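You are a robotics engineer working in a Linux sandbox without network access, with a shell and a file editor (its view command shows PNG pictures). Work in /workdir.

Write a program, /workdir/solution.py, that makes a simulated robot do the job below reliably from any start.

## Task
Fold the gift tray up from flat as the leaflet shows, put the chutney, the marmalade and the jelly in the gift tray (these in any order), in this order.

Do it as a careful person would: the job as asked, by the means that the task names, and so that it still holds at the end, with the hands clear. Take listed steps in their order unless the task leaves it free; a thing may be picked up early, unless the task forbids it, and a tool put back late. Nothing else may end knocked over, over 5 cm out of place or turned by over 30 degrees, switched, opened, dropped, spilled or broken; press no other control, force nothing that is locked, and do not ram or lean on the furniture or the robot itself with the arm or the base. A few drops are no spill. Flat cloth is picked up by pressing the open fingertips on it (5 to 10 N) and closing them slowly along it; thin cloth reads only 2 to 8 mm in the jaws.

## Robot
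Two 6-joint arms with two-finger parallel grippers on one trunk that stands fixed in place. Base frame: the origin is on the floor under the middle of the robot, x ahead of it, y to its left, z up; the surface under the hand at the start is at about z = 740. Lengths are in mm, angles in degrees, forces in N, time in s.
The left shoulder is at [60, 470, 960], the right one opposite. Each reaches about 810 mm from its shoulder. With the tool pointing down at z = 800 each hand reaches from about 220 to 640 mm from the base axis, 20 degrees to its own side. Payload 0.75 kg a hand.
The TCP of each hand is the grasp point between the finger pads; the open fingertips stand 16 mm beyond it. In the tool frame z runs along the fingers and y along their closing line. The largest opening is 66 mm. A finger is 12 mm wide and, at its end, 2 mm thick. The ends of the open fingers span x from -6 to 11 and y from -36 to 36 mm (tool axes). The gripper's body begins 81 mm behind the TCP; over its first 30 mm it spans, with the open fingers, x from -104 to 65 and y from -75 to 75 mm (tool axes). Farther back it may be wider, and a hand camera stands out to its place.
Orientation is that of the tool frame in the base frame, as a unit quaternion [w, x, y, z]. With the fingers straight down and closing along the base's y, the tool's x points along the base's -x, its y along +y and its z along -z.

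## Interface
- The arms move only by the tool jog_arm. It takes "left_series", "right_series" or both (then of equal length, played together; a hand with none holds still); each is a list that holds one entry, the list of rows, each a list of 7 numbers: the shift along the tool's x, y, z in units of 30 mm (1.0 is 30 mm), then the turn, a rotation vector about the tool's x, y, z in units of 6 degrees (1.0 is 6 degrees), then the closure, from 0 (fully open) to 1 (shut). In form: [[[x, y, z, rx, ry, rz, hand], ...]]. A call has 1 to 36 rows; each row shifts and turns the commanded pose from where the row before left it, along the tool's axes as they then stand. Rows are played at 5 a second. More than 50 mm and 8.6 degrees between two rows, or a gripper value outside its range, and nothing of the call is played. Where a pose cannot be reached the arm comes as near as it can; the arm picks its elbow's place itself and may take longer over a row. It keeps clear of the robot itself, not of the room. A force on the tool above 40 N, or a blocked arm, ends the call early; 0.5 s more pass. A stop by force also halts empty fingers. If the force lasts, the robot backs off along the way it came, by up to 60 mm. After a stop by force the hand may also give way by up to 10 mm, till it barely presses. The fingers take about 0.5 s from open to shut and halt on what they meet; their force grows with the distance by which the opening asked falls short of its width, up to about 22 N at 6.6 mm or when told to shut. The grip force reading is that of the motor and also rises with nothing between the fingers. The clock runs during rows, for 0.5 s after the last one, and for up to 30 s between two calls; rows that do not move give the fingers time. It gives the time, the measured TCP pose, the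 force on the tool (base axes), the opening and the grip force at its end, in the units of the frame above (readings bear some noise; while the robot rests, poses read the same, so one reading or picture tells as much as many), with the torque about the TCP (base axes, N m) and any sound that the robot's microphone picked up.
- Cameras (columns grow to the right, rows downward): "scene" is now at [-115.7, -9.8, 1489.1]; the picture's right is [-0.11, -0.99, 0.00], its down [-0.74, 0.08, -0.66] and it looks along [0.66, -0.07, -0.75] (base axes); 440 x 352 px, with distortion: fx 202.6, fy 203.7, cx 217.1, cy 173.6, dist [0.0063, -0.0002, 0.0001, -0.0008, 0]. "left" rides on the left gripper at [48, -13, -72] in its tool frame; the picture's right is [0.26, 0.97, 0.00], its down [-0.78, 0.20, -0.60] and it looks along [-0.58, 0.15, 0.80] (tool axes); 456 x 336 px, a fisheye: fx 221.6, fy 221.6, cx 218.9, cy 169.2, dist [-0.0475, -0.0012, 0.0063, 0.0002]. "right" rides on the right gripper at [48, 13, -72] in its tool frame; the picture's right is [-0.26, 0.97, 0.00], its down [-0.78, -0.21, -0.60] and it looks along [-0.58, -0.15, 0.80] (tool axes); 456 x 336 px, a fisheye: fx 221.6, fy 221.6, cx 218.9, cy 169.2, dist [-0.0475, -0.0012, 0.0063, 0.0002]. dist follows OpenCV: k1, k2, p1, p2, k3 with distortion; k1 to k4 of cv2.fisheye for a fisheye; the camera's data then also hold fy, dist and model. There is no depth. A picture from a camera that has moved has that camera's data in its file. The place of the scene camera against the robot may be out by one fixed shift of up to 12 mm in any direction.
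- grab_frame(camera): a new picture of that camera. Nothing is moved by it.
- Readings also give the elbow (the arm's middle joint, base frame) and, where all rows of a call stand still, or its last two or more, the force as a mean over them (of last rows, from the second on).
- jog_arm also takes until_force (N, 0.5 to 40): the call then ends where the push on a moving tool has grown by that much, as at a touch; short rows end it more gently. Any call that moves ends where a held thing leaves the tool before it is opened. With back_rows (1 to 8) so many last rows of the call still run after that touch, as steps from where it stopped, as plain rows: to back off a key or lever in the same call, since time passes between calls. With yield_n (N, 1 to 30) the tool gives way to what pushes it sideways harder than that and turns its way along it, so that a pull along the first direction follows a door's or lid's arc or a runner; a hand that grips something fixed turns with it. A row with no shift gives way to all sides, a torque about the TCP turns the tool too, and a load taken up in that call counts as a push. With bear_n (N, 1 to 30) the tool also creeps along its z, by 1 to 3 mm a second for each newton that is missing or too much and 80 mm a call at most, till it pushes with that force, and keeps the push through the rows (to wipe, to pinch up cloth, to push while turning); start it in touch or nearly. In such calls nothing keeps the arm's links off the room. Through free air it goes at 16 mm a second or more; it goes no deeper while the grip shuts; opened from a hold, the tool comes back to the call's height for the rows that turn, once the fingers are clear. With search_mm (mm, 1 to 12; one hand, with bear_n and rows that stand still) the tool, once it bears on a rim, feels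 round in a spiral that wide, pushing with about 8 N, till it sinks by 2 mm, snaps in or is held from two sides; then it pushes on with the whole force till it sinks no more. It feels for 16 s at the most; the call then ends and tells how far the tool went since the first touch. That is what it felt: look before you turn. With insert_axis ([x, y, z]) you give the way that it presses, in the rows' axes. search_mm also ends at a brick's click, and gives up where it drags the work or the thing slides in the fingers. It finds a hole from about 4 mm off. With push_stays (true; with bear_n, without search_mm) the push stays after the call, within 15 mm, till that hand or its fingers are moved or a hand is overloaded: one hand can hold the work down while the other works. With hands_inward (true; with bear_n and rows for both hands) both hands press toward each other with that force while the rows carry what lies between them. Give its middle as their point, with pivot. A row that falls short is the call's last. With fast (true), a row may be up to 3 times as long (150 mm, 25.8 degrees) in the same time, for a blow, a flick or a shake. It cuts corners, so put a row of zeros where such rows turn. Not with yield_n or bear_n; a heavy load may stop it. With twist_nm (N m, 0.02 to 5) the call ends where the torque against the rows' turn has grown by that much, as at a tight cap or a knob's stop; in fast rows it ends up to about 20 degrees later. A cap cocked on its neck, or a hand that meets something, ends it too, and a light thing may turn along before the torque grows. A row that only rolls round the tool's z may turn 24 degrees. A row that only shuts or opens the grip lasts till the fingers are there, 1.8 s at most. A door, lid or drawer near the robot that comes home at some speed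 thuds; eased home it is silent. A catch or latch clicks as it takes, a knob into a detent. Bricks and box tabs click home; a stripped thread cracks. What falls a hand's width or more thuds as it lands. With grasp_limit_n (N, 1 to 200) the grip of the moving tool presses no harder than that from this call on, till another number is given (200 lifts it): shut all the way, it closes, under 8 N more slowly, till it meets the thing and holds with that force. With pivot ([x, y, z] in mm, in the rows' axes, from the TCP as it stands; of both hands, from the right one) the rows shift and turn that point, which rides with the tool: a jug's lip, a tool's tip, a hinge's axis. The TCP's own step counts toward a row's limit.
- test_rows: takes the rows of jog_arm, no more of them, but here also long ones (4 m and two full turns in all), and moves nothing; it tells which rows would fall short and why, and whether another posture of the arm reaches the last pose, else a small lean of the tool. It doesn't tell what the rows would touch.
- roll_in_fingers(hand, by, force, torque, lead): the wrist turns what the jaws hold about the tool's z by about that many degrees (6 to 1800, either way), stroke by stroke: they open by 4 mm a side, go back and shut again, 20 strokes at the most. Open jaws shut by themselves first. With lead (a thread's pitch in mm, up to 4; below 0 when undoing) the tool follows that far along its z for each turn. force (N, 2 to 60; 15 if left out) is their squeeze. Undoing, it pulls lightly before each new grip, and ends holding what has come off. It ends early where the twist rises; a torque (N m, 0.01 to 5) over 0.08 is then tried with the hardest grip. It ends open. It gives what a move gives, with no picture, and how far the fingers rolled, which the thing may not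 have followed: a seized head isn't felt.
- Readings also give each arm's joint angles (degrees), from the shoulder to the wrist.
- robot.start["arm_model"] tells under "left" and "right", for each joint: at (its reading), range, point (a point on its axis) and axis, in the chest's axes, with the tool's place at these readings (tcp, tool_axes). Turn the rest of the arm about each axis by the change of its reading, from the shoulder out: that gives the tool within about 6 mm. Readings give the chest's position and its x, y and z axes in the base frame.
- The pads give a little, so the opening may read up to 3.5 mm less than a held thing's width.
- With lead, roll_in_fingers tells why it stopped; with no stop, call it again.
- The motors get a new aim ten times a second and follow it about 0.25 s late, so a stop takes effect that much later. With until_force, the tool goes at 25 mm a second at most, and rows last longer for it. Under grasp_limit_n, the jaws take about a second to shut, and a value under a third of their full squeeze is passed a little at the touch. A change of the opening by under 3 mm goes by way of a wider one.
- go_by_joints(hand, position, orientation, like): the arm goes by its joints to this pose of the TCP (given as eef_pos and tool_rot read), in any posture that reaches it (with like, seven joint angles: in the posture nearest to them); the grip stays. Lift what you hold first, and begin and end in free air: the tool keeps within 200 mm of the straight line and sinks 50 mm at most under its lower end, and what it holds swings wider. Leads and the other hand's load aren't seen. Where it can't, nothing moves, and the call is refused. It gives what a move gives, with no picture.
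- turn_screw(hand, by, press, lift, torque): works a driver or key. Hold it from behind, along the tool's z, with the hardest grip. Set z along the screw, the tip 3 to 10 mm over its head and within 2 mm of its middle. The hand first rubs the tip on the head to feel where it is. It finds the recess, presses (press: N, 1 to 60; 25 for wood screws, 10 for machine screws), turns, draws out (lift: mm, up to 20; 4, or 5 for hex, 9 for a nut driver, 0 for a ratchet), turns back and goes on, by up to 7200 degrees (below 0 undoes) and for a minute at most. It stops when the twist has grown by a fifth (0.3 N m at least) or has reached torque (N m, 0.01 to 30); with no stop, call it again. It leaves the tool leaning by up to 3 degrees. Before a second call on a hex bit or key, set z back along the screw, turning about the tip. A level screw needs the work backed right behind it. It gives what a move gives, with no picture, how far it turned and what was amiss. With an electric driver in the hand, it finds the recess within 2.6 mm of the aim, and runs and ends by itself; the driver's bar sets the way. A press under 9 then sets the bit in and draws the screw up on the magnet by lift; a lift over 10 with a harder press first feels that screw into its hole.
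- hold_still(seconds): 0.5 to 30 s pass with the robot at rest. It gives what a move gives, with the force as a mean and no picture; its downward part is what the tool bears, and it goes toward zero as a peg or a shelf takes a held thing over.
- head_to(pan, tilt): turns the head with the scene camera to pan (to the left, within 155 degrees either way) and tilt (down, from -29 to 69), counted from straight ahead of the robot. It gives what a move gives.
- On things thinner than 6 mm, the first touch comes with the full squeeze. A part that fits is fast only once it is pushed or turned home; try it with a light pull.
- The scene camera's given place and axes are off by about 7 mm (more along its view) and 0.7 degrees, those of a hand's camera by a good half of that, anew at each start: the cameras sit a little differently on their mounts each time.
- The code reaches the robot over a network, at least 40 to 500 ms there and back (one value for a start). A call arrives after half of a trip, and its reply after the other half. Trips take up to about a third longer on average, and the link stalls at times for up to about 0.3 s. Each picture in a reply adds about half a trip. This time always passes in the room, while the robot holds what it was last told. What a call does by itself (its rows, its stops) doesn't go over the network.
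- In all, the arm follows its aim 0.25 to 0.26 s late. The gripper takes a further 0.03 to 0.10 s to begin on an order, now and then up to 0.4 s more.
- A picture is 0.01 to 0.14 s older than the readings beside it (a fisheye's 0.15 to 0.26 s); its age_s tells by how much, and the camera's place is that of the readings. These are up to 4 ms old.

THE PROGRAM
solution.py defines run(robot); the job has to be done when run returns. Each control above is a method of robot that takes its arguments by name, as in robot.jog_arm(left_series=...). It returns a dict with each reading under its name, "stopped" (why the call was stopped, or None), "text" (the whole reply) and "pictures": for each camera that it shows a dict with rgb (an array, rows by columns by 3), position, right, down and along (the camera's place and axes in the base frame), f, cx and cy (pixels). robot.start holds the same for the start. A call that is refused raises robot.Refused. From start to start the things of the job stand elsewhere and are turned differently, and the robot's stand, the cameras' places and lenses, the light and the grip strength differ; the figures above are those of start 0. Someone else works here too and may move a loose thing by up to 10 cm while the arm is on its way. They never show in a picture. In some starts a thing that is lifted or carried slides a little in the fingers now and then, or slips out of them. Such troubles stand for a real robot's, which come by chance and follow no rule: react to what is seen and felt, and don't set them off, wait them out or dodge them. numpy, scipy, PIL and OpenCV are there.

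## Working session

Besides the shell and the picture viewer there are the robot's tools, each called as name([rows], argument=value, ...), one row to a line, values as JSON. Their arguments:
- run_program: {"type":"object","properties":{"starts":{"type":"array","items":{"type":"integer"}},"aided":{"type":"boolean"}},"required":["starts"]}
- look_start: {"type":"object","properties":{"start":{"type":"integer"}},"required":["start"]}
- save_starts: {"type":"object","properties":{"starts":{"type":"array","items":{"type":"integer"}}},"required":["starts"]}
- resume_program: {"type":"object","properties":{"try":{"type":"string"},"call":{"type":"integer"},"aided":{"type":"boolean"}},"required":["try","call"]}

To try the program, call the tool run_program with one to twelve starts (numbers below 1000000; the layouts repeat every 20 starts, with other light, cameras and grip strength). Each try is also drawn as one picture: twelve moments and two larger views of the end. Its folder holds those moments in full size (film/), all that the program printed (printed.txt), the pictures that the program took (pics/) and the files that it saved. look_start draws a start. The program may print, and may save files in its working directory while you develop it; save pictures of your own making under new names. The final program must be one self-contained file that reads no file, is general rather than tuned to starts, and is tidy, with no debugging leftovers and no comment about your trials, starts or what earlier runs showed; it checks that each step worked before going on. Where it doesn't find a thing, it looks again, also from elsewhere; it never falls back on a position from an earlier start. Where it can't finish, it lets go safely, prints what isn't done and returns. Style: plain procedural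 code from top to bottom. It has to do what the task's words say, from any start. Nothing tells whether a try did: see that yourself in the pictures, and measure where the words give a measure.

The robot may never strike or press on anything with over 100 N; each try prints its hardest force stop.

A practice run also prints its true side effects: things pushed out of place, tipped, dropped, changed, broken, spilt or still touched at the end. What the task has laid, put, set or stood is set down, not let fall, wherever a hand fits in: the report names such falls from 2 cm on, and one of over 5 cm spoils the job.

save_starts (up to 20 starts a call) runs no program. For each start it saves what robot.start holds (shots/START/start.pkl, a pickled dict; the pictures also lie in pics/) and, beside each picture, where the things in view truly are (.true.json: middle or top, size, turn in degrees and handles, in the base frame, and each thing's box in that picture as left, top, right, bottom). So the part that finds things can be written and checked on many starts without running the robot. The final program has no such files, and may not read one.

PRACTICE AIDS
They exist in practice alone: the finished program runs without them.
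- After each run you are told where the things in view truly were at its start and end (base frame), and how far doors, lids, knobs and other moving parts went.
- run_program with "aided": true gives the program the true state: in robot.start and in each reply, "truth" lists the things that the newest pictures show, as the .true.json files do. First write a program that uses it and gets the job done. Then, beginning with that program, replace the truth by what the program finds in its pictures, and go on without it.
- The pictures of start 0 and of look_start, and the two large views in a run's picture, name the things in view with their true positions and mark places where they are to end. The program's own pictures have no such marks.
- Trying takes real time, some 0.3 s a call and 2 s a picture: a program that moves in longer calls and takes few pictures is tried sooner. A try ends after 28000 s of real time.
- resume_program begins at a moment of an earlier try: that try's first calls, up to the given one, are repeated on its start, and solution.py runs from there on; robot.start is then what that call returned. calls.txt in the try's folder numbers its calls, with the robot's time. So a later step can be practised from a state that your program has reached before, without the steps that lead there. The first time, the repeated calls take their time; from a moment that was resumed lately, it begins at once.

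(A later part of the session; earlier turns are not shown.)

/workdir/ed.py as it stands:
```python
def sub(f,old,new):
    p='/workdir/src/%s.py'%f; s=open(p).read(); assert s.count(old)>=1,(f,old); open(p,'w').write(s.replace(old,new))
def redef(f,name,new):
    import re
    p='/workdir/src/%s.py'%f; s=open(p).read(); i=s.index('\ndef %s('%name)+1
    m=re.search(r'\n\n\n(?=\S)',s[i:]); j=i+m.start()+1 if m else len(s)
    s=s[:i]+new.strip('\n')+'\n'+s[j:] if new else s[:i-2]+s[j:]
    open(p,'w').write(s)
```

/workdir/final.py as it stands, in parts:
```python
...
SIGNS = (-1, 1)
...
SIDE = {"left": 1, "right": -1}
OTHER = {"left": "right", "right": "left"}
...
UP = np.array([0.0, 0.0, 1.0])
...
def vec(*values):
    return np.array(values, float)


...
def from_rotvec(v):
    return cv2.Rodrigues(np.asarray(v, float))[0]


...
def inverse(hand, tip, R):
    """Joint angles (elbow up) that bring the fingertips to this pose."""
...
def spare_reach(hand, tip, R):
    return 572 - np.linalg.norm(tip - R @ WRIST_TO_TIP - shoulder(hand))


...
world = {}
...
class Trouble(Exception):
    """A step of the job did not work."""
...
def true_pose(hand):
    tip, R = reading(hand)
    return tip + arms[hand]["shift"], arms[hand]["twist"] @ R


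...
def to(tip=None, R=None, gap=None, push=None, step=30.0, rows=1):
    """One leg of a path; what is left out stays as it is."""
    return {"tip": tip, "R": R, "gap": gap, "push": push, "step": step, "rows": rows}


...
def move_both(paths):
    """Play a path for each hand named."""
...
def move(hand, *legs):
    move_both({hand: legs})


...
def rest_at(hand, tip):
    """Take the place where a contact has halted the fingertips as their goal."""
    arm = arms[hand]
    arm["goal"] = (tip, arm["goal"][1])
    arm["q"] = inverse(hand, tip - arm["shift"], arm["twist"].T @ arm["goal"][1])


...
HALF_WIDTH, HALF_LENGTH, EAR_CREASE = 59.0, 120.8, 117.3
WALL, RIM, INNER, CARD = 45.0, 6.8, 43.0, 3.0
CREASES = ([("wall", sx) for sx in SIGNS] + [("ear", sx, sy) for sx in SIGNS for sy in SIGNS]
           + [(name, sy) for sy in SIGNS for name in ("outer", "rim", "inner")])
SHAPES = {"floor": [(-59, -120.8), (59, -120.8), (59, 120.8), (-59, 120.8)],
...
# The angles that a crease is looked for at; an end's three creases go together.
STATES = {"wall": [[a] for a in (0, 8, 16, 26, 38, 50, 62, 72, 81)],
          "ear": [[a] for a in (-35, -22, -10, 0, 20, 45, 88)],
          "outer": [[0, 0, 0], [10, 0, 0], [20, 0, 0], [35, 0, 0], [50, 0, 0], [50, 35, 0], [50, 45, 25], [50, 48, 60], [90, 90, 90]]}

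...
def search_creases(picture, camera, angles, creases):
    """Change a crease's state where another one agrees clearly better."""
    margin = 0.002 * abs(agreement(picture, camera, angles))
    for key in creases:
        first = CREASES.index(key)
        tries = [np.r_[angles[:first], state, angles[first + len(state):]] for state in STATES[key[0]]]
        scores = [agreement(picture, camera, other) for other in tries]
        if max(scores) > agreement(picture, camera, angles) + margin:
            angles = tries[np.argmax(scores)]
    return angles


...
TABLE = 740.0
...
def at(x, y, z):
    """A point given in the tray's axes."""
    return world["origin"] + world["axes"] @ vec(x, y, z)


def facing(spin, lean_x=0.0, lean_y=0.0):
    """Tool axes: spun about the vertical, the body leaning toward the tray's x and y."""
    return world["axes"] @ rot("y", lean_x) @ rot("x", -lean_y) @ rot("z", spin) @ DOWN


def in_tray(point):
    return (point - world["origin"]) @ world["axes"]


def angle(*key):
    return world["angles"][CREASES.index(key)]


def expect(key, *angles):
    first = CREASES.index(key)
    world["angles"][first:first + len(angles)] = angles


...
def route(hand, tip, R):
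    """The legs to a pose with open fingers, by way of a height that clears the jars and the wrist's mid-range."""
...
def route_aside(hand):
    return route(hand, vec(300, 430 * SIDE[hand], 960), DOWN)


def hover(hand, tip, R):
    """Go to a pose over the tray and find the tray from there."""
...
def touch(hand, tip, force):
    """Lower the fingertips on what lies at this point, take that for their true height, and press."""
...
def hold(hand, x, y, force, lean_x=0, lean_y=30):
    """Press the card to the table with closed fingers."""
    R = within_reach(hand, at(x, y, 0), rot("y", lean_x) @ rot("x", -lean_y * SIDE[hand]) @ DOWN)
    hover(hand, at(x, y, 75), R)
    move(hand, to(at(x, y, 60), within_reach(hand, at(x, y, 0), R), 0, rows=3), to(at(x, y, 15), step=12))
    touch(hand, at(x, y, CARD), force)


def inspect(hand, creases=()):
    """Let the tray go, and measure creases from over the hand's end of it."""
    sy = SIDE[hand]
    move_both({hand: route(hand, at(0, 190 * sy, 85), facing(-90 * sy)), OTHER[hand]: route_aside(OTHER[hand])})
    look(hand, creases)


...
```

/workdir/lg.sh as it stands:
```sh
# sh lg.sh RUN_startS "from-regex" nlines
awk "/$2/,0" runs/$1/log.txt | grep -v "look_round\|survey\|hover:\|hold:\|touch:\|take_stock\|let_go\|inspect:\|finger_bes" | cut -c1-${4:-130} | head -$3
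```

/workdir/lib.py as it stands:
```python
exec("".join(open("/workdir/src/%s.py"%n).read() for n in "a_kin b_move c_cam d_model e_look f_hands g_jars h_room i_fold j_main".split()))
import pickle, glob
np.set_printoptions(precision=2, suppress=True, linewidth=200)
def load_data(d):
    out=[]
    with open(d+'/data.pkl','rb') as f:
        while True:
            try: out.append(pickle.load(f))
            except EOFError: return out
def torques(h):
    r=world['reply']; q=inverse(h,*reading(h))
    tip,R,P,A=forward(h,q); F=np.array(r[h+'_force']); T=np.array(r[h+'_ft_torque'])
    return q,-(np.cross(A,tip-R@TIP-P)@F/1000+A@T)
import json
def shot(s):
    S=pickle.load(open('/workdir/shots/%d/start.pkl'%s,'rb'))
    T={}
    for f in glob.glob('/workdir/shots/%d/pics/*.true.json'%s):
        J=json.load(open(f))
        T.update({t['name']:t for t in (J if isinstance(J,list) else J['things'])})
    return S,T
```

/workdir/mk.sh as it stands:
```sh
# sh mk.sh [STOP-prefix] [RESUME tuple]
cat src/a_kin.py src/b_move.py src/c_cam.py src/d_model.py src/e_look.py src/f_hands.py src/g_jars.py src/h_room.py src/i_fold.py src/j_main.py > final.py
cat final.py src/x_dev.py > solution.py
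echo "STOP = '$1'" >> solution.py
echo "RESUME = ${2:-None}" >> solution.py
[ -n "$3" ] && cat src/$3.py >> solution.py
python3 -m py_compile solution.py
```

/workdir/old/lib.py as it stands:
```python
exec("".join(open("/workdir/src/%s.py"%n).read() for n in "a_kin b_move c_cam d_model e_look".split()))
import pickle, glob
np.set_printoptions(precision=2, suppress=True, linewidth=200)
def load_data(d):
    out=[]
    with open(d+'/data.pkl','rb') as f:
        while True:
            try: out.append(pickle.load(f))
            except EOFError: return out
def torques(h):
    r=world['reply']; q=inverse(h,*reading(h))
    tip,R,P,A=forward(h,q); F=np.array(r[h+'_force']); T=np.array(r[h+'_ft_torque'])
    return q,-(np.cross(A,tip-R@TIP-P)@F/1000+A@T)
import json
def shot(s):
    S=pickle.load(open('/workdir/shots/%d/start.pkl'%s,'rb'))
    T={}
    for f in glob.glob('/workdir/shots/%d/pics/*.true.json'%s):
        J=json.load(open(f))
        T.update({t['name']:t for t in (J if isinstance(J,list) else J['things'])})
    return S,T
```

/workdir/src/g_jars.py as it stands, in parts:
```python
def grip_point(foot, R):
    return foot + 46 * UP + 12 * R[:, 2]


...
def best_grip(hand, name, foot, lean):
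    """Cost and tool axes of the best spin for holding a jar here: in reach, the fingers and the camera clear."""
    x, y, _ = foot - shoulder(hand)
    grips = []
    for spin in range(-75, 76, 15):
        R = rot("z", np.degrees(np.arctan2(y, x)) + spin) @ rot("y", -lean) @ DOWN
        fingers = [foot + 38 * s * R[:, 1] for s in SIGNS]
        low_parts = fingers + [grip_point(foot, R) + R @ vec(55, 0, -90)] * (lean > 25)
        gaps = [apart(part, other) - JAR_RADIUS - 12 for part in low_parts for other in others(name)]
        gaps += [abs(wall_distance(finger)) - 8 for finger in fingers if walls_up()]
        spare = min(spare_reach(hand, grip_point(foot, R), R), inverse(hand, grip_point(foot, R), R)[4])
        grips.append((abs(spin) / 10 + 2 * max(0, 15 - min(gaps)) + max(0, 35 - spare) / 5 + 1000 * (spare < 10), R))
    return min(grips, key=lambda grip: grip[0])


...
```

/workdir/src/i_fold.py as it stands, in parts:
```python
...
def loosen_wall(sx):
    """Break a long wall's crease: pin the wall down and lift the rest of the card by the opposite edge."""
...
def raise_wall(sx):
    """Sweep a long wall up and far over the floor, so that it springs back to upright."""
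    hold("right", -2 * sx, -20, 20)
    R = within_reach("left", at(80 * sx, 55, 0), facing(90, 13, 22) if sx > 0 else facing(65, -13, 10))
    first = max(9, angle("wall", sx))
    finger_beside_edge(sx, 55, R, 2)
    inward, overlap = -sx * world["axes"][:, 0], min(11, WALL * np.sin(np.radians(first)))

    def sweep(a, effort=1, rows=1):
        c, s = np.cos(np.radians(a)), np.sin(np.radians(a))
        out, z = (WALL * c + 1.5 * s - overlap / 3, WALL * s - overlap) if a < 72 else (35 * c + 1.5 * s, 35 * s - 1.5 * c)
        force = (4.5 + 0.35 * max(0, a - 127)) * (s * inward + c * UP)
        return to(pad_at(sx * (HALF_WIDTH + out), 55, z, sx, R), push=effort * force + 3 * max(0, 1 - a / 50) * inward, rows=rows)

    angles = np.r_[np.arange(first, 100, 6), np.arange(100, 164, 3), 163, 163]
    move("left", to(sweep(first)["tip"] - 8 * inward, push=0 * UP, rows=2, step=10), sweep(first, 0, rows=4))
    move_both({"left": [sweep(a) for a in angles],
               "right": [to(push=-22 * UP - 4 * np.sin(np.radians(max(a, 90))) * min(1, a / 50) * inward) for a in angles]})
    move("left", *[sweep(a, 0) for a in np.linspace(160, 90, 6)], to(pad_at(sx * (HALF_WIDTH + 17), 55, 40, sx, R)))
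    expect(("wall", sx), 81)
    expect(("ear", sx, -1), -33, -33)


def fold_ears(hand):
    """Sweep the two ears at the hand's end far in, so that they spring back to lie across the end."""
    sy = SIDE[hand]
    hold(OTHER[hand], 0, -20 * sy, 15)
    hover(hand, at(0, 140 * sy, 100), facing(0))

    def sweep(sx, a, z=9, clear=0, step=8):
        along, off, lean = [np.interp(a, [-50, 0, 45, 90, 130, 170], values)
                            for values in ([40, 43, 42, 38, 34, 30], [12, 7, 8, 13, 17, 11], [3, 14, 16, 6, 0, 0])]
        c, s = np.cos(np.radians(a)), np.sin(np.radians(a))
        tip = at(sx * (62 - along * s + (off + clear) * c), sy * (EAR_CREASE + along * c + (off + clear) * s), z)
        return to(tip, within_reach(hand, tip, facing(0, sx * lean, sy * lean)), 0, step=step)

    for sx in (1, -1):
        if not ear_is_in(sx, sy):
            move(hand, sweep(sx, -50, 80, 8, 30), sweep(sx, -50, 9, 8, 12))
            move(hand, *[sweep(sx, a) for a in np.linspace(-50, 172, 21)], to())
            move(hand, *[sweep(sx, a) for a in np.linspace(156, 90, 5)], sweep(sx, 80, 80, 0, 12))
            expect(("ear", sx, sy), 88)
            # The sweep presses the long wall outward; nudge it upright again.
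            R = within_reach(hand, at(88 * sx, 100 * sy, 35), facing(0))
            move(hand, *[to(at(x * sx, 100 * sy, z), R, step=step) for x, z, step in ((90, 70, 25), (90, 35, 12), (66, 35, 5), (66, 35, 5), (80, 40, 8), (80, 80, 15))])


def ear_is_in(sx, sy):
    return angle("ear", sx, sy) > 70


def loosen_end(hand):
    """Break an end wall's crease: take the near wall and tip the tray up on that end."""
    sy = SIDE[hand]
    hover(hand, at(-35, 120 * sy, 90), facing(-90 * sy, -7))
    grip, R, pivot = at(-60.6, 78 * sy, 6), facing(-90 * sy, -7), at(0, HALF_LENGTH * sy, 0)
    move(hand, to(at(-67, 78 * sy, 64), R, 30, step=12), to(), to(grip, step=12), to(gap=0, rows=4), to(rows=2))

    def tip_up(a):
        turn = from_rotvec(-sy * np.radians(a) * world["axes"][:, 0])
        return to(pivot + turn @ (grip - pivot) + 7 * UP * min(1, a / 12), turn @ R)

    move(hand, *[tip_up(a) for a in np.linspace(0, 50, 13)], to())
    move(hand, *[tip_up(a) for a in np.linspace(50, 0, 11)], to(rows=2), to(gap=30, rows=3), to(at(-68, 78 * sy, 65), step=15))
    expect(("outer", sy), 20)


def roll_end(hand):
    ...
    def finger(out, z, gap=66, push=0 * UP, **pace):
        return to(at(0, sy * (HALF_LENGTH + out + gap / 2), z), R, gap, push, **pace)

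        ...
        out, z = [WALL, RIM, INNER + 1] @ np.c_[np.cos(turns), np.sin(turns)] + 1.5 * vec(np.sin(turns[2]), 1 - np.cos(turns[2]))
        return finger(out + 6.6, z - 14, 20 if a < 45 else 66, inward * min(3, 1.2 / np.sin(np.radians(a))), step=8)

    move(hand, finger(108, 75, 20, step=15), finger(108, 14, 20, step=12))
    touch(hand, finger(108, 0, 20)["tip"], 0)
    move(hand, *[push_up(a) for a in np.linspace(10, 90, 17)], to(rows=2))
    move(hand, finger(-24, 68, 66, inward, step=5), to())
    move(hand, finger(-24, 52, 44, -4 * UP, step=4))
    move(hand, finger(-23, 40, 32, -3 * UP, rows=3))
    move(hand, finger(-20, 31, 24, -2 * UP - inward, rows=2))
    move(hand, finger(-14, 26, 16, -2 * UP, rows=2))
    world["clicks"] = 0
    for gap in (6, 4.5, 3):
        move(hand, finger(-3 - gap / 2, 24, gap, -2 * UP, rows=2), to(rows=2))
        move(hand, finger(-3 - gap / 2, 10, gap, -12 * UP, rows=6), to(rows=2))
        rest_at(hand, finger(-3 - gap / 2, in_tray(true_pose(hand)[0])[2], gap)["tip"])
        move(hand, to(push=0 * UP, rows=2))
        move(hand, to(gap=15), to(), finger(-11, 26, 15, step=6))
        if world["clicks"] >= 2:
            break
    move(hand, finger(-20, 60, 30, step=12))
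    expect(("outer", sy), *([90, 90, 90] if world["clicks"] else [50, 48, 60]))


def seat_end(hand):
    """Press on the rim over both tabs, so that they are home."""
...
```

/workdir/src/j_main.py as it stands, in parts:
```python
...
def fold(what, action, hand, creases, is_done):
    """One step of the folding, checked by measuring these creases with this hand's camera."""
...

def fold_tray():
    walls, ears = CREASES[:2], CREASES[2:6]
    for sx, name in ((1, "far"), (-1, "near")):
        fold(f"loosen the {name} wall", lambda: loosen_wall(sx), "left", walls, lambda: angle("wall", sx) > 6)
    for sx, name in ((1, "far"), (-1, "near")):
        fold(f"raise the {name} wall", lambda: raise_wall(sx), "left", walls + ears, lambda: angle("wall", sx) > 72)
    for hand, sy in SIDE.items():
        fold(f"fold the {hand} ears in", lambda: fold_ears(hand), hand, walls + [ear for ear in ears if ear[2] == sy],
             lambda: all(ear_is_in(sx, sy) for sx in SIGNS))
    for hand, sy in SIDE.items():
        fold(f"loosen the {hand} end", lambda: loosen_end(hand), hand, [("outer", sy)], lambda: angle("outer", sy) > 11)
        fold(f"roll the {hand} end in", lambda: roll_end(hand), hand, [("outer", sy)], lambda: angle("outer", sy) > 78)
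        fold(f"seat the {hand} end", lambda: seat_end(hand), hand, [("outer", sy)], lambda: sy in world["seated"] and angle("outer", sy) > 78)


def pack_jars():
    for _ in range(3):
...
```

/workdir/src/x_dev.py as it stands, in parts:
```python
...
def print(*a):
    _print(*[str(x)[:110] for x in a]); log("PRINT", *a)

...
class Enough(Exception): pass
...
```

```bash
cd /workdir; for s in 7 11 0; do echo S$s; grep -B12 -A2 -m1 "loosen_wall:13" runs/033_start$s/log.txt | grep -v "hover\|hold:" | cut -c1-120; done; python3 - <<'E'
from lib import *
for hand,o in (('left',(390,5)),('left',(375,20)),('right',(390,5)),('right',(375,-15)),('right',(440,40))):
  world.update(origin=vec(*o,740),axes=np.eye(3)); sy=SIDE[hand]
  for pre in (0,12,20):
    grip,R,pivot=at(-60.6,78*sy,6),facing(-90*sy,-7,-pre*sy),at(0,HALF_LENGTH*sy,0); out=[]
    for a in (0,25,40,50):
        turn=from_rotvec(-sy*np.radians(a)*world['axes'][:,0]); p=pivot+turn@(grip-pivot)
        out+=[inverse(hand,p,turn@R)[3:5].round()]
    print(hand,o,pre,int(spare_reach(hand,grip,R)),*out)
E
```

```text
S7
  look 12 r 97 1.00 err[-4  0  0] dz3.8 tw [1.6 1. ] 
#55 touch:2 r[67 -27 4] e[-2 3 3] w0 | 
#56 touch:9 r[67 -27 3] e[-2 3 0] w0 | 
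  touch r 0.9
  look 13 l 125 1.00 err[-2  3 -1] dz0.9 tw [ 1.5 -2.3] 
#59 finger_beside_edge:3 l[-79 2 20] e[1 1 1] w66 | 
  look 14 l 106 0.99 err[-1  4  0] dz0.3 tw [ 1.4 -2.3] 
#61 touch:2 l[-76 -1 5] e[1 -1 3] w66 | 
#62 touch:9 l[-76 -1 4] e[1 -1 0] w66 | 
  touch l 0.9
#63 loosen_wall:13 l[-71 0 4] e[1 0 0] w66 r[62 -33 3] e[-4 1 0] w0 | 
#64 loosen_wall:15 l[-5 15 110] e[28 14 1] w66 | F=5 
#65 loosen_wall:16 l[-51 7 39] e[17 7 4] w66 | 
S11
  look 9 r 85 0.99 err[-6  2  0] dz8.3 tw [4.4 2.6] 
#41 touch:2 r[71 -29 4] e[2 1 3] w0 | 
#42 touch:9 r[71 -29 3] e[2 1 0] w0 | 
  touch r 0.9
  look 10 l 122 1.00 err[ 3 12  0] dz0.5 tw [ 0.2 -3.3] 
#45 finger_beside_edge:3 l[-79 2 20] e[0 1 1] w66 | 
  look 11 l 116 1.00 err[ 4 13  0] dz0.5 tw [ 0.1 -3.2] 
#47 touch:2 l[-75 1 5] e[1 1 3] w65 | 
#48 touch:9 l[-76 1 4] e[1 1 0] w66 | 
  touch l 0.9
#49 loosen_wall:13 l[-71 1 4] e[0 1 0] w66 r[59 -41 3] e[0 0 0] w0 | 
#50 loosen_wall:15 l[-8 15 107] e[25 15 -2] w66 | 
#51 loosen_wall:16 l[-50 8 39] e[18 8 4] w66 | 
S0
  look 16 r 90 0.99 err[-4  1  1] dz2.5 tw [0.7 2.8] 
#75 touch:2 r[70 -29 3] e[1 1 2] w0 | 
#76 touch:9 r[70 -29 3] e[1 1 0] w0 | 
  touch r 0.3
  look 17 l 122 1.00 err[ 0 11  1] dz1.8 tw [-0.1 -0.9] 
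#79 finger_beside_edge:3 l[-79 0 21] e[0 0 2] w66 | 
  look 18 l 112 0.98 err[ 0 11  1] dz1.6 tw [-0.3 -1. ] 
#81 touch:2 l[-77 1 6] e[0 1 4] w66 | 
#82 touch:9 l[-77 2 4] e[-1 2 0] w66 | 
  touch l 2.1
#83 loosen_wall:13 l[-71 2 4] e[1 2 0] w66 r[64 -41 2] e[-1 -1 -1] w0 | 
#84 loosen_wall:15 l[-26 3 109] e[7 2 1] w66 | N=4 F=42 Ro=2 Lo=2 @[419 3 -1] 
#85 loosen_wall:16 l[-59 3 38] e[9 3 3] w66 | N=2 F=19 @[405 3 -1] 
left (390, 5) 0 111 [ 8. 46.] [-36.  17.] [-103.   22.] [-119.   35.]
left (390, 5) 12 72 [13. 62.] [-4. 30.] [-49.  17.] [-94.  21.]
left (390, 5) 20 46 [16. 74.] [ 4. 41.] [-18.  23.] [-58.  17.]
left (375, 20) 0 131 [ 9. 43.] [-41.  15.] [-109.   23.] [-122.   37.]
left (375, 20) 12 92 [14. 59.] [-4. 28.] [-55.  15.] [-101.   21.]
left (375, 20) 20 66 [16. 70.] [ 5. 38.] [-20.  21.] [-65.  16.]
right (390, 5) 0 102 [-8. 47.] [33. 18.] [102.  21.] [120.  34.]
right (390, 5) 12 63 [-13.  64.] [ 3. 31.] [46. 17.] [93. 20.]
right (390, 5) 20 37 [-15.  76.] [-4. 42.] [17. 24.] [55. 17.]
right (375, -15) 0 127 [-9. 43.] [39. 15.] [109.  23.] [123.  36.]
right (375, -15) 12 88 [-14.  60.] [ 4. 28.] [54. 15.] [101.  21.]
right (375, -15) 20 62 [-16.  71.] [-5. 39.] [19. 21.] [64. 16.]
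right (440, 40) 0 46 [-7. 56.] [25. 25.] [80. 22.] [106.  31.]
right (440, 40) 12 8 [-13.  75.] [ 4. 40.] [34. 24.] [72. 22.]
right (440, 40) 20 -17 [-16.  89.] [-3. 51.] [14. 32.] [41. 23.]
```

```bash
cd /workdir; python3 - <<'E'
from ed import *
sub('g_jars','''        spare = min(spare_reach(hand, grip_point(foot, R), R), inverse(hand, grip_point(foot, R), R)[4])
''','''        roll, pitch = inverse(hand, grip_point(foot, R), R)[3:5]
        spare = min(spare_reach(hand, grip_point(foot, R), R), pitch - 8, 105 - abs(roll))
''')
sub('i_fold','hover(hand, at(-35, 120 * sy, 90), facing(-90 * sy, -7))','hover(hand, at(-35, 130 * sy, 90), facing(-90 * sy))')
sub('i_fold','at(-60.6, 78 * sy, 6), facing(-90 * sy, -7), at(0, HALF_LENGTH * sy, 0)','at(-59.5, 78 * sy, 7), facing(-90 * sy, 0, -10 * sy), at(0, HALF_LENGTH * sy, 0)')
sub('i_fold','at(-67, 78 * sy, 64)','at(-63, 74 * sy, 64)')
sub('i_fold','at(-68, 78 * sy, 65)','at(-63, 74 * sy, 65)')
s=open('src/i_fold.py').read()
i=s.index('    move(hand, finger(-23, 40, 32'); j=s.index('    move(hand, finger(-20, 60, 30, step=12))')
s=s[:i]+'''    move(hand, finger(-25, 40, 34, -3 * UP, rows=3))
    move(hand, finger(-26, 28, 28, -4 * UP, rows=2))
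    move(hand, finger(-26, 12, 28, -4 * UP, step=4), to())
    world["clicks"] = 0
    for gap in (6.5, 5, 3):
        move(hand, finger(-20, 17, 22, 2 * UP, rows=2))
        move(hand, finger(-14, 22, 16, 4 * UP, rows=2))
        move(hand, finger(-8, 27, 10, 4 * UP, rows=2), to())
        move(hand, to(gap=gap, push=0 * UP), to(rows=2))
        move(hand, finger(-3 - gap / 2, 14, gap, -12 * UP, rows=6), to(rows=2))
        rest_at(hand, finger(-3 - gap / 2, in_tray(true_pose(hand)[0])[2], gap)["tip"])
        move(hand, to(push=0 * UP, rows=2))
        move(hand, finger(-24, 16, 28, rows=3), finger(-26, 12, 28))
        if world["clicks"] >= 2:
            break
'''+s[j:]
open('src/i_fold.py','w').write(s)
E
cat > src/y1.py <<'E'
_roll=roll_end
def roll_end(hand):
    try: _roll(hand)
    except Trouble: raise Enough()
    if not world["clicks"]: raise Enough()
E
sh mk.sh "loosen the right" '("033_start7",176)' y1
```

```text
(no output)
```

resume_program(try="033_start7", call=176, aided=true)

```text
start 7: the program ran to its end; ended at 523 s after 40 calls; force stops 0; side effects: none; picture: runs/034_start7/film.png
truly, at the start (base frame, mm): gift tray middle [373.0, -82.0, 741.0], turned -87.0 degrees; chutney middle [445.0, 258.0, 771.0], turned -23.0 degrees; gift tray inside top [377.0, -82.0, 743.0], turned -87.0 degrees; marmalade middle [546.0, -201.0, 771.0], turned 76.0 degrees; jelly middle [421.0, -435.0, 771.0], turned 110.0 degrees; gift tray right inner wall middle [384.0, -276.0, 741.0], turned to -0.0 degrees (shut 90.0, open 0.0); gift tray right wall top middle [383.0, -251.0, 741.0], turned to -0.0 degrees (shut 90.0, open 0.0); gift tray right back ear middle [461.0, -220.0, 741.0], turned to -0.0 degrees (shut 90.0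, open 0.0); gift tray right outer wall middle [381.0, -225.0, 741.0], turned to 0.0 degrees (shut 90.0, open 0.0); gift tray left wall top middle [362.0, 87.0, 741.0], turned to -0.0 degrees (shut 90.0, open 0.0); gift tray left inner wall middle [361.0, 113.0, 741.0], turned to -0.0 degrees (shut 90.0, open 0.0); gift tray left outer wall middle [364.0, 61.0, 741.0], turned to 0.0 degrees (shut 90.0, open 0.0); gift tray left front ear middle [284.0, 56.0, 741.0], turned to -0.0 degrees (shut 90.0, open 0.0); gift tray right front ear middle [301.0, -229.0, 741.0], turned to 0.0 degrees (shut 90.0, open 0.0); gift tray left back ear middle [444.0, 66.0, 741.0], turned to 0.0 degrees (shut 90.0, open 0.0); gift tray front wall middle [291.0, -87.0, 741.0], turned to -0.0 degrees (shut 90.0, open 0.0)
truly, at the end (base frame, mm): gift tray middle [391.0, -7.0, 741.0], turned -88.0 degrees; chutney middle [487.0, 306.0, 771.0], turned -12.0 degrees; gift tray inside top [395.0, -7.0, 743.0], turned -88.0 degrees; marmalade middle [564.0, -279.0, 771.0], turned 69.0 degrees; jelly middle [421.0, -435.0, 771.0], turned 110.0 degrees; gift tray left wall top middle [387.0, 110.0, 787.0], turned to 90.5 degrees (shut 90.0, open 0.0); gift tray left outer wall middle [387.0, 114.0, 764.0], turned to 89.3 degrees (shut 90.0, open 0.0); gift tray left inner wall middle [388.0, 106.0, 764.0], turned to 88.6 degrees (shut 90.0, open 0.0); gift tray left back ear middle [423.0, 111.0, 765.0], turned to 89.4 degrees (shut 90.0, open 0.0); gift tray back wall middle [452.0, -5.0, 764.0], turned to 85.3 degrees (shut 90.0, open 0.0); gift tray front wall middle [331.0, -9.0, 764.0], turned to 86.0 degrees (shut 90.0, open 0.0); gift tray right back ear middle [430.0, -124.0, 765.0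], turned to 88.5 degrees (shut 90.0, open 0.0); gift tray right front ear middle [360.0, -127.0, 765.0], turned to 87.7 degrees (shut 90.0, open 0.0); gift tray right inner wall middle [397.0, -202.0, 743.0], turned to -0.0 degrees (shut 90.0, open 0.0); gift tray right outer wall middle [396.0, -151.0, 742.0], turned to 1.0 degrees (shut 90.0, open 0.0); gift tray right wall top middle [396.0, -177.0, 742.0], turned to -0.0 degrees (shut 90.0, open 0.0)
truly, parts that move: gift tray right inner wall turns from 90 (shut) to 0 (open) degrees: -0 at the start, -0 to -0 on the way, -0 at the end; gift tray right wall top turns from 90 (shut) to 0 (open) degrees: -0 at the start, -0 to -0 on the way, -0 at the end; gift tray right back ear turns from 90 (shut) to 0 (open) degrees: -0 at the start, -76.3 to 170.9 on the way, 88.5 at the end; gift tray right outer wall turns from 90 (shut) to 0 (open) degrees: 0 at the start, 0 to 1.3 on the way, 1 at the end; gift tray left wall top turns from 90 (shut) to 0 (open) degrees: -0 at the start, -0.2 to 98.2 on the way, 90.5 at the end; gift tray left inner wall turns from 90 (shut) to 0 (open) degrees: -0 at the start, -0 to 109.8 on the way, 88.6 at the end; gift tray left outer wall turns from 90 (shut) to 0 (open) degrees: 0 at the start, -0.1 to 90.8 on the way, 89.3 at the end; gift tray left front ear turns from 90 (shut) to 0 (open) degrees: -0 at the start, -76.8 to 169.6 on the way, 89.5 at the end
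```

```bash
cd /workdir; sh lg.sh 034_start7 "touch l" 45
```

```text
  touch l 1.4
#189 roll_end:17 l[-1 150 85] e[-1 -4 3] w66 | Lo=80 Lr=19 Li=14 
#190 roll_end:17 l[-1 150 85] e[-1 -4 3] w66 | 
#191 roll_end:18 l[1 128 72] e[1 -2 4] w66 | nl=92 fl=93 Lo=91 Lr=32 Li=18 
#192 roll_end:19 l[2 116 54] e[2 -3 2] w44 | nl=89 fl=91 Lo=88 Lr=66 
#193 roll_end:20 l[2 110 45] e[2 -2 5] w34 | nl=96 Lr=84 
#194 roll_end:21 l[2 107 32] e[2 -2 4] w28 | N=86 nl=95 fl=94 Lo=91 Lr=93 Li=35 
#195 roll_end:22 l[-2 108 13] e[-2 -1 1] w28 | nl=91 fl=91 Lo=89 Lr=98 Li=53 
#196 roll_end:25 l[-2 111 16] e[-2 -1 -1] w22 | nl=89 fl=89 Li=60 
#197 roll_end:26 l[-2 114 22] e[-2 -1 0] w16 | Lr=81 Li=86 
#198 roll_end:27 l[-2 116 26] e[-2 -2 -1] w10 | Lr=70 Li=107 
#199 roll_end:28 l[0 116 32] e[0 -2 5] w9 | Li=110 
#200 roll_end:29 l[1 116 22] e[1 -1 8] w9 | Lr=80 Li=100 !! ['heard: click, click']
#201 roll_end:31 l[0 116 22] e[0 -1 0] w9 | 
#202 roll_end:32 l[0 107 16] e[0 -1 4] w28 | 
#203 roll_end:35 l[-1 118 60] e[-1 2 0] w30 | 
  look 45 l 205 0.95 err[-3 -1  0] dz1.1 tw [ 2.6 -1.3] Lo=90(89)
== seat the left end call 205 t=500
  look 47 l 169 0.92 err[-3  0 -1] dz2.0 tw [ 2.8 -1.5] 
#210 seat_end:5 l[1 114 57] e[1 -1 1] w66 | 
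#211 settle:10 l[0 116 56] e[0 1 0] w66 | 
#212 settle:10 l[1 114 57] e[1 -1 1] w66 | 
#213 settle:10 l[0 114 57] e[0 -1 1] w66 | 
#214 seat_end:7 l[0 115 59] e[0 0 -1] w66 | Lr=90 Li=89 
  look 48 l 202 0.95 err[-2 -1  0] dz1.1 tw [ 2.6 -1.4] Lo=90(89)
== stop call 216
END t=522 N=86 F=85 nr=88 nl=90 fr=88 fl=89 Ro=1 Rr=-0 Ri=-0 Lo=89 Lr=90 Li=89
```

```bash
cd /workdir; python3 - <<'E'
from ed import *
redef('i_fold','roll_end','''
def roll_end(hand):
    """Push the end wall up, roll the inner wall over the ears, pinch the two and push the tabs into their slots."""
    sy = SIDE[hand]
    hold(OTHER[hand], 0, -10 * sy, 16, lean_y=28)
    hover(hand, *over_end(hand))
    R, inward = facing(0), -sy * world["axes"][:, 1]
    rest = vec(*[angle(name, sy) for name in END])

    def finger(out, z, gap=66, push=0 * UP, **pace):
        """A leg for the finger nearer to the tray's middle."""
        return to(at(0, sy * (HALF_LENGTH + out + gap / 2), z), R, gap, push, **pace)

    def on_inner_wall(angles, along, off=CARD / 2):
        turns = np.radians(np.cumsum(angles))
        return [WALL, RIM, along] @ np.c_[np.cos(turns), np.sin(turns)] + [off * np.sin(turns[2]), CARD / 2 - off * np.cos(turns[2])]

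    if rest[1] < 20:
        move(hand, finger(108, 75, 20, step=15), finger(108, 14, 20, step=12))
        touch(hand, finger(108, 0, 20)["tip"], 0)
        legs = [finger(*on_inner_wall([a, min(5, a / 5), min(5, a / 5)], INNER + 1) + [6.6, -14], 20 if a < 45 else 66,
                       inward * min(3, 1.2 / np.sin(np.radians(a))), step=8) for a in np.linspace(10, 90, 17)]
    else:
        legs = [finger(on_inner_wall(rest, 26, 16)[0], 100), finger(*on_inner_wall(rest, 26, 16), step=12),
                *[finger(*on_inner_wall([a, rest[1] + 16, rest[2]], 26), 66, inward - 2 * UP, step=5) for a in (rest[0] + 12, 76, 90)]]
    for out, z, gap, push in ((-24, 68, 66, inward), (-24, 52, 46, -4 * UP), (-25, 40, 35, -3 * UP), (-26, 32, 28, -4 * UP), (-26, 12, 28, -4 * UP)):
        if z < legs[-1]["tip"][2] - TABLE - 5:
            legs.append(finger(out, z, gap, push, step=4.5))
    move(hand, *legs, to())
    world["clicks"] = 0
    for gap in (6.5, 5, 3):
        # Closing on the way up lifts the tabs over the floor; sliding down pinched drags them into the slots.
        move(hand, finger(-20, 17, 22, 2 * UP, rows=2), finger(-14, 22, 16, 4 * UP, rows=2), finger(-8, 26, 10, 4 * UP, rows=2), to())
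        move(hand, to(gap=gap, push=0 * UP), to(rows=2))
        move(hand, finger(-3 - gap / 2, 12, gap, -12 * UP, rows=6), to(rows=2))
        rest_at(hand, finger(-3 - gap / 2, in_tray(true_pose(hand)[0])[2], gap)["tip"])
        move(hand, to(push=0 * UP, rows=2), finger(-23, 16, 28, rows=3), finger(-25, 12, 28))
        if world["clicks"]:
            break
    move(hand, finger(-20, 60, 28, step=12))
    expect(("outer", sy), *([90, 90, 90] if world["clicks"] else [50, 54, 45]))
''')
sub('f_hands','''def inspect(hand, creases=()):
    """Let the tray go, and measure creases from over the hand's end of it."""
    sy = SIDE[hand]
    move_both({hand: route(hand, at(0, 190 * sy, 85), facing(-90 * sy)), OTHER[hand]: route_aside(OTHER[hand])})''',
'''def over_end(hand):
    """The pose over the hand's end of the tray from which its camera sees all of the card."""
    return at(0, 190 * SIDE[hand], 85), facing(-90 * SIDE[hand])


def inspect(hand, creases=()):
    """Let the tray go and measure these creases."""
    move_both({hand: route(hand, *over_end(hand)), OTHER[hand]: route_aside(OTHER[hand])})''')
sub('i_fold','hover(hand, at(0, 140 * sy, 100), facing(0))','hover(hand, *over_end(hand))')
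sub('d_model','''CREASES = ([("wall", sx) for sx in SIGNS] + [("ear", sx, sy) for sx in SIGNS for sy in SIGNS]
           + [(name, sy) for sy in SIGNS for name in ("outer", "rim", "inner")])''','''END = ("outer", "rim", "inner")
CREASES = ([("wall", sx) for sx in SIGNS] + [("ear", sx, sy) for sx in SIGNS for sy in SIGNS]
           + [(name, sy) for sy in SIGNS for name in END])''')
sub('d_model','''"outer": [[0, 0, 0], [10, 0, 0], [20, 0, 0], [35, 0, 0], [50, 0, 0], [50, 35, 0], [50, 45, 25], [50, 48, 60], [90, 90, 90]]}''',
'''"outer": [[a, 0, 0] for a in (0, 10, 20, 35)] + [[50, rim, inner] for rim in (8, 30, 54) for inner in (5, 30, 55)] + [[90, 90, 90]]}''')
sub('d_model','(0, 8, 16, 26, 38, 50, 62, 72, 81)','(0, 8, 16, 26, 38, 50, 62, 74, 85)')
sub('d_model','''    for key in creases:
        first''','''    for key in [key for key in creases if key[0] in STATES]:
        first''')
sub('i_fold','expect(("wall", sx), 81)\n    expect(("ear", sx, -1), -33, -33)','expect(("wall", sx), 85)\n    expect(("ear", sx, -1), -36, -36)')
redef('j_main','fold_tray','''
def fold_tray():
    walls = [("wall", sx) for sx in SIGNS]
    ears = {hand: [("ear", sx, sy) for sx in SIGNS] for hand, sy in SIDE.items()}
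    for sx, name in ((1, "far"), (-1, "near")):
        fold(f"loosen the {name} wall", lambda: loosen_wall(sx), "left", walls, lambda: angle("wall", sx) > 7)
    for sx, name in ((1, "far"), (-1, "near")):
        fold(f"raise the {name} wall", lambda: raise_wall(sx), "left", walls + ears["left"], lambda: angle("wall", sx) > 75)
    for hand, sy in SIDE.items():
        fold(f"fold the {hand} ears in", lambda: fold_ears(hand), hand, walls + ears[hand], lambda: all(ear_is_in(sx, sy) for sx in SIGNS))
    for hand, sy in SIDE.items():
        end = [(name, sy) for name in END]
        fold(f"loosen the {hand} end", lambda: loosen_end(hand), hand, end[:1], lambda: angle("outer", sy) > 11)
        fold(f"roll the {hand} end in", lambda: roll_end(hand), hand, end, lambda: angle("outer", sy) > 78)
        fold(f"seat the {hand} end", lambda: seat_end(hand), hand, end, lambda: sy in world["seated"] and angle("outer", sy) > 78)
''')
E
cat > src/y1.py <<'E'
_move=move
CUT=[66,50,30,12]
def move(hand,*legs):
    f=sys._getframe(1)
    if f.f_code.co_name=="roll_end" and "legs" in f.f_locals and CUT and len(legs)>5:
        z=CUT.pop(0)
        while legs[-1]["tip"] is None or legs[-1]["tip"][2]-TABLE<z-1: legs=legs[:-1]
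        k=max(2,len(legs)-7)
        _move(hand,*legs[:k])
        for l in legs[k:]: _move(hand,l)
        raise Trouble("cut")
    _move(hand,*legs)
E
sh mk.sh "put the" '("033_start7",176)' y1
```

```text
(no output)
```

resume_program(try="033_start7", call=176, aided=true)

```text
start 7: the program ran to its end; ended at 697 s after 136 calls; force stops 1, the hardest at 40 N; side effects: gift tray is still touched; gift tray left side is still touched; gift tray left inner is still touched; picture: runs/035_start7/film.png
truly, at the start (base frame, mm): gift tray middle [373.0, -82.0, 741.0], turned -87.0 degrees; chutney middle [445.0, 258.0, 771.0], turned -23.0 degrees; gift tray inside top [377.0, -82.0, 743.0], turned -87.0 degrees; marmalade middle [546.0, -201.0, 771.0], turned 76.0 degrees; jelly middle [421.0, -435.0, 771.0], turned 110.0 degrees; gift tray right inner wall middle [384.0, -276.0, 741.0], turned to -0.0 degrees (shut 90.0, open 0.0); gift tray right wall top middle [383.0, -251.0, 741.0], turned to -0.0 degrees (shut 90.0, open 0.0); gift tray right back ear middle [461.0, -220.0, 741.0], turned to -0.0 degrees (shut 90.0, open 0.0); gift tray right outer wall middle [381.0, -225.0, 741.0], turned to 0.0 degrees (shut 90.0, open 0.0); gift tray left wall top middle [362.0, 87.0, 741.0], turned to -0.0 degrees (shut 90.0, open 0.0); gift tray left inner wall middle [361.0, 113.0, 741.0], turned to -0.0 degrees (shut 90.0, open 0.0); gift tray left outer wall middle [364.0, 61.0, 741.0], turned to 0.0 degrees (shut 90.0, open 0.0); gift tray left front ear middle [284.0, 56.0, 741.0], turned to -0.0 degrees (shut 90.0, open 0.0); gift tray right front ear middle [301.0, -229.0, 741.0], turned to 0.0 degrees (shut 90.0, open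 0.0); gift tray left back ear middle [444.0, 66.0, 741.0], turned to 0.0 degrees (shut 90.0, open 0.0); gift tray front wall middle [291.0, -87.0, 741.0], turned to -0.0 degrees (shut 90.0, open 0.0)
truly, at the end (base frame, mm): gift tray middle [391.0, -1.0, 751.0], turned -86.0 degrees; chutney middle [473.0, 288.0, 771.0], turned -4.0 degrees; gift tray inside top [395.0, -1.0, 752.0], turned -86.0 degrees; marmalade middle [564.0, -279.0, 771.0], turned 69.0 degrees; jelly middle [421.0, -435.0, 771.0], turned 110.0 degrees; gift tray left inner wall middle [384.0, 106.0, 803.0], turned to 64.3 degrees (shut 90.0, open 0.0); gift tray left wall top middle [382.0, 129.0, 805.0], turned to 55.3 degrees (shut 90.0, open 0.0); gift tray left outer wall middle [382.0, 125.0, 781.0], turned to 70.4 degrees (shut 90.0, open 0.0); gift tray left back ear middle [418.0, 118.0, 783.0], turned to 86.6 degrees (shut 90.0, open 0.0); gift tray left front ear middle [348.0, 113.0, 782.0], turned to 88.1 degrees (shut 90.0, open 0.0); gift tray back wall middle [452.0, 1.0, 773.0], turned to 85.2 degrees (shut 90.0, open 0.0); gift tray front wall middle [330.0, -6.0, 773.0], turned to 86.0 degrees (shut 90.0, open 0.0); gift tray right back ear middle [434.0, -118.0, 765.0], turned to 88.2 degrees (shut 90.0, open 0.0); gift tray right front ear middle [363.0, -123.0, 765.0], turned to 87.4 degrees (shut 90.0, open 0.0); gift tray right outer wall middle [400.0, -144.0, 742.0], turned to 3.9 degrees (shut 90.0, open 0.0); gift tray right wall top middle [402.0, -170.0, 742.0], turned to 0.1 degrees (shut 90.0, open 0.0)
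truly, parts that move: gift tray right inner wall turns from 90 (shut) to 0 (open) degrees: -0 at the start, -0 to -0 on the way, -0 at the end; gift tray right wall top turns from 90 (shut) to 0 (open) degrees: -0 at the start, -0 to 0.1 on the way, 0.1 at the end; gift tray right back ear turns from 90 (shut) to 0 (open) degrees: -0 at the start, -0 to 88.7 on the way, 88.2 at the end; gift tray right outer wall turns from 90 (shut) to 0 (open) degrees: 0 at the start, 0 to 3.9 on the way, 3.9 at the end; gift tray left wall top turns from 90 (shut) to 0 (open) degrees: -0 at the start, -0 to 97.7 on the way, 55.3 at the end; gift tray left inner wall turns from 90 (shut) to 0 (open) degrees: -0 at the start, -0 to 64.3 on the way, 64.3 at the end; gift tray left outer wall turns from 90 (shut) to 0 (open) degrees: 0 at the start, 0 to 93.4 on the way, 70.4 at the end; gift tray left front ear turns from 90 (shut) to 0 (open) degrees: -0 at the start, -0 to 121.4 on the way, 88.1 at the end
roll the left end in: cut
roll the left end in: cut
roll the left end in: cut
roll the left end in: cut
Stopped: stopped in row 8 (left hand): the force on the tool passed its limit at 40 N (the readings are from a
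```

```bash
cd /workdir; sh lg.sh 035_start7 "touch l" 130 | grep -v "touch r\|look .. r\|settle"
```

```text
  touch l 1.2
#189 roll_end:27 l[-1 200 76] e[-1 -3 2] w65 | Lo=52 Lr=17 Li=12 
#190 roll_end:27 l[-1 192 79] e[-1 -3 2] w65 | Lo=57 
#191 roll_end:27 l[-1 183 82] e[-1 -4 2] w66 | Lo=62 
#192 roll_end:27 l[-1 175 84] e[-1 -4 2] w66 | Lo=68 
#193 roll_end:27 l[-1 167 85] e[-1 -3 2] w66 | Lo=74 
#194 roll_end:27 l[-1 159 85] e[-1 -3 2] w66 | Lo=79 Lr=14 Li=11 
#195 roll_end:27 l[-1 152 87] e[-1 -2 4] w66 | Lo=84 
#196 roll_end:27 l[1 129 72] e[1 -1 4] w65 | nl=92 fl=94 Lo=91 Lr=35 Li=17 
PRINT roll the left end in: cut
  look 46 l 193 0.77 err[ -2 -26   0] dz3.2 tw [ 1.5 -1.9] Lo=50(49) Lr=32(15) Li=65(5)
  look 48 l 124 0.90 err[-4 -3  0] dz0.9 tw [ 2.2 -1.3] Lr=33(15) Li=66(5)
#214 roll_end:27 l[0 172 68] e[0 -1 -1] w66 | 
#215 roll_end:27 l[-2 146 50] e[-2 -3 -1] w66 | 
PRINT roll the left end in: cut
  look 50 l 197 0.78 err[ -2 -23   0] dz1.9 tw [ 1.7 -1.9] Lo=51(48) Lr=30(15) Li=68(5)
  look 52 l 158 0.77 err[ -1 -24   0] dz1.5 tw [ 1.8 -1.7] Lr=30(15) Li=68(5)
#233 roll_end:27 l[1 169 71] e[1 -1 1] w66 | 
#234 roll_end:27 l[0 144 52] e[0 -3 1] w66 | Lo=57 Lr=17 
#235 roll_end:27 l[-2 133 49] e[-2 -2 1] w66 | Lo=65 
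#236 roll_end:27 l[0 124 43] e[0 -1 1] w66 | Lo=76 
#237 roll_end:27 l[5 126 30] e[5 17 -2] w30 | nl=121 fl=136 Lo=93 @[390 -21 1] 
PRINT roll the left end in: cut
#246 pick_up:1 l[95 305 88] e[-1 0 -1] w66 | 
  jar 54 l chutney moved 41.8 err [ 1. -0.] dz2.3
#248 pick_up:7 l[109 345 75] e[-1 1 -1] w66 | 
  jar 55 l chutney moved 1.0 err [0. 0.] dz0.9
#250 pick_up:12 l[110 345 34] e[1 0 0] w66 | 
#251 pick_up:13 l[109 345 33] e[1 0 -1] w42 | 
#252 carry:13 l[109 338 59] e[-2 -1 -1] w42 | chu[488 299 797 0] 
#253 set_down:4 l[110 338 56] e[-1 -1 0] w42 | chu[489 299 794 0] 
#254 set_down:11 l[110 338 48] e[-2 0 -1] w42 | chu[488 300 786 0] 
#255 set_down:11 l[109 338 43] e[-3 0 -1] w42 | chu[488 299 780 0] 
#256 set_down:11 l[108 338 34] e[-3 0 -4] w42 | chu[486 299 772 0] 
#257 set_down:11 l[109 338 33] e[-2 -1 2] w42 | 
#258 set_down:16 l[111 336 83] e[0 -2 1] w66 | 
  jar 56 l chutney moved 3.4 err [-1.  0.] dz0.1
  look 57 l 86 0.67 err[1 2 0] dz-1.5 tw [ 2.7 -1.1] Lr=30(16) Li=68(5)
  touch l 1.5
#270 slide_tray:16 l[2 96 3] e[-1 1 0] w0 r[1 -35 3] e[2 -6 0] w0 | Lo=45 @[394 -1 2] 
#271 slide_tray:25 l[2 96 3] e[0 0 0] w0 r[1 -35 3] e[0 0 0] w0 | 
  look 59 l 187 0.89 err[ -2 -10   0] dz1.4 tw [ 2.2 -1.7] Lr=30(15) Li=68(5)
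#276 pick_up:1 l[95 256 90] e[0 -2 1] w66 | 
  jar 61 l chutney moved 49.2 err [0. 0.] dz1.2
#278 pick_up:7 l[106 305 76] e[-1 0 0] w66 | 
  jar 62 l chutney moved 0.2 err [-0.  0.] dz1.0
#280 pick_up:12 l[108 305 35] e[0 -1 1] w66 | 
#281 pick_up:13 l[107 305 35] e[0 0 1] w42 | 
#282 carry:13 l[94 298 58] e[-1 0 -2] w42 | chu[474 290 795 1] 
#283 set_down:4 l[94 298 55] e[-1 -1 -1] w42 | chu[474 289 791 1] 
#284 set_down:11 l[93 297 48] e[-2 -2 -2] w42 | chu[473 289 784 0] 
#285 set_down:11 l[93 297 44] e[-2 -1 -1] w42 | chu[473 288 780 0] 
#286 set_down:11 l[92 297 37] e[-2 -2 -1] w42 | chu[473 288 774 0] 
#287 set_down:11 l[93 297 34] e[-1 -2 2] w42 | chu[473 288 771 0] 
#288 set_down:16 l[94 297 84] e[0 -1 2] w66 | 
  jar 63 l chutney moved 3.4 err [-1.  1.] dz0.8
  look 64 l 195 0.99 err[-2 -3  0] dz1.0 tw [ 2.5 -1.5] Lo=52(45) Lr=6(15) Li=5(5)
  look 66 l 174 0.86 err[-1 -6  0] dz1.0 tw [ 2.  -1.5] 
#299 roll_end:17 l[0 239 13] e[0 0 -1] w20 | 
  touch l 1.7
#302 roll_end:27 l[0 167 85] e[0 -3 2] w65 | F=84 Lo=77 Lr=18 
#303 roll_end:27 l[0 160 85] e[0 -2 2] w65 | Lo=81 Li=6 
#304 roll_end:27 l[0 151 84] e[0 -3 1] w65 | Lo=87 
#305 roll_end:27 l[1 129 70] e[1 0 2] w65 | nl=99 fl=102 Lo=92 Lr=40 Li=15 
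#306 roll_end:27 l[1 118 54] e[1 -2 2] w46 | nl=92 fl=91 Lr=67 
#307 roll_end:27 l[1 111 42] e[1 -2 2] w35 | N=84 nl=96 fl=96 Lr=88 
#308 roll_end:27 l[2 113 36] e[2 4 4] w29 | nl=95 fl=94 Lr=90 Li=30 
#309 roll_end:27 l[1 113 9] e[1 5 -3] w28 | N=86 F=86 nl=93 Lr=98 Li=56 
PRINT roll the left end in: cut
PRINT Stopped: stopped in row 8 (left hand): the force on the tool passed its limit at 40 N (the readings are from after the stop)
END t=696 N=86 F=85 nr=87 nl=88 fr=88 fl=87 Ro=4 Rr=0 Ri=-0 Lo=70 Lr=55 Li=64
```

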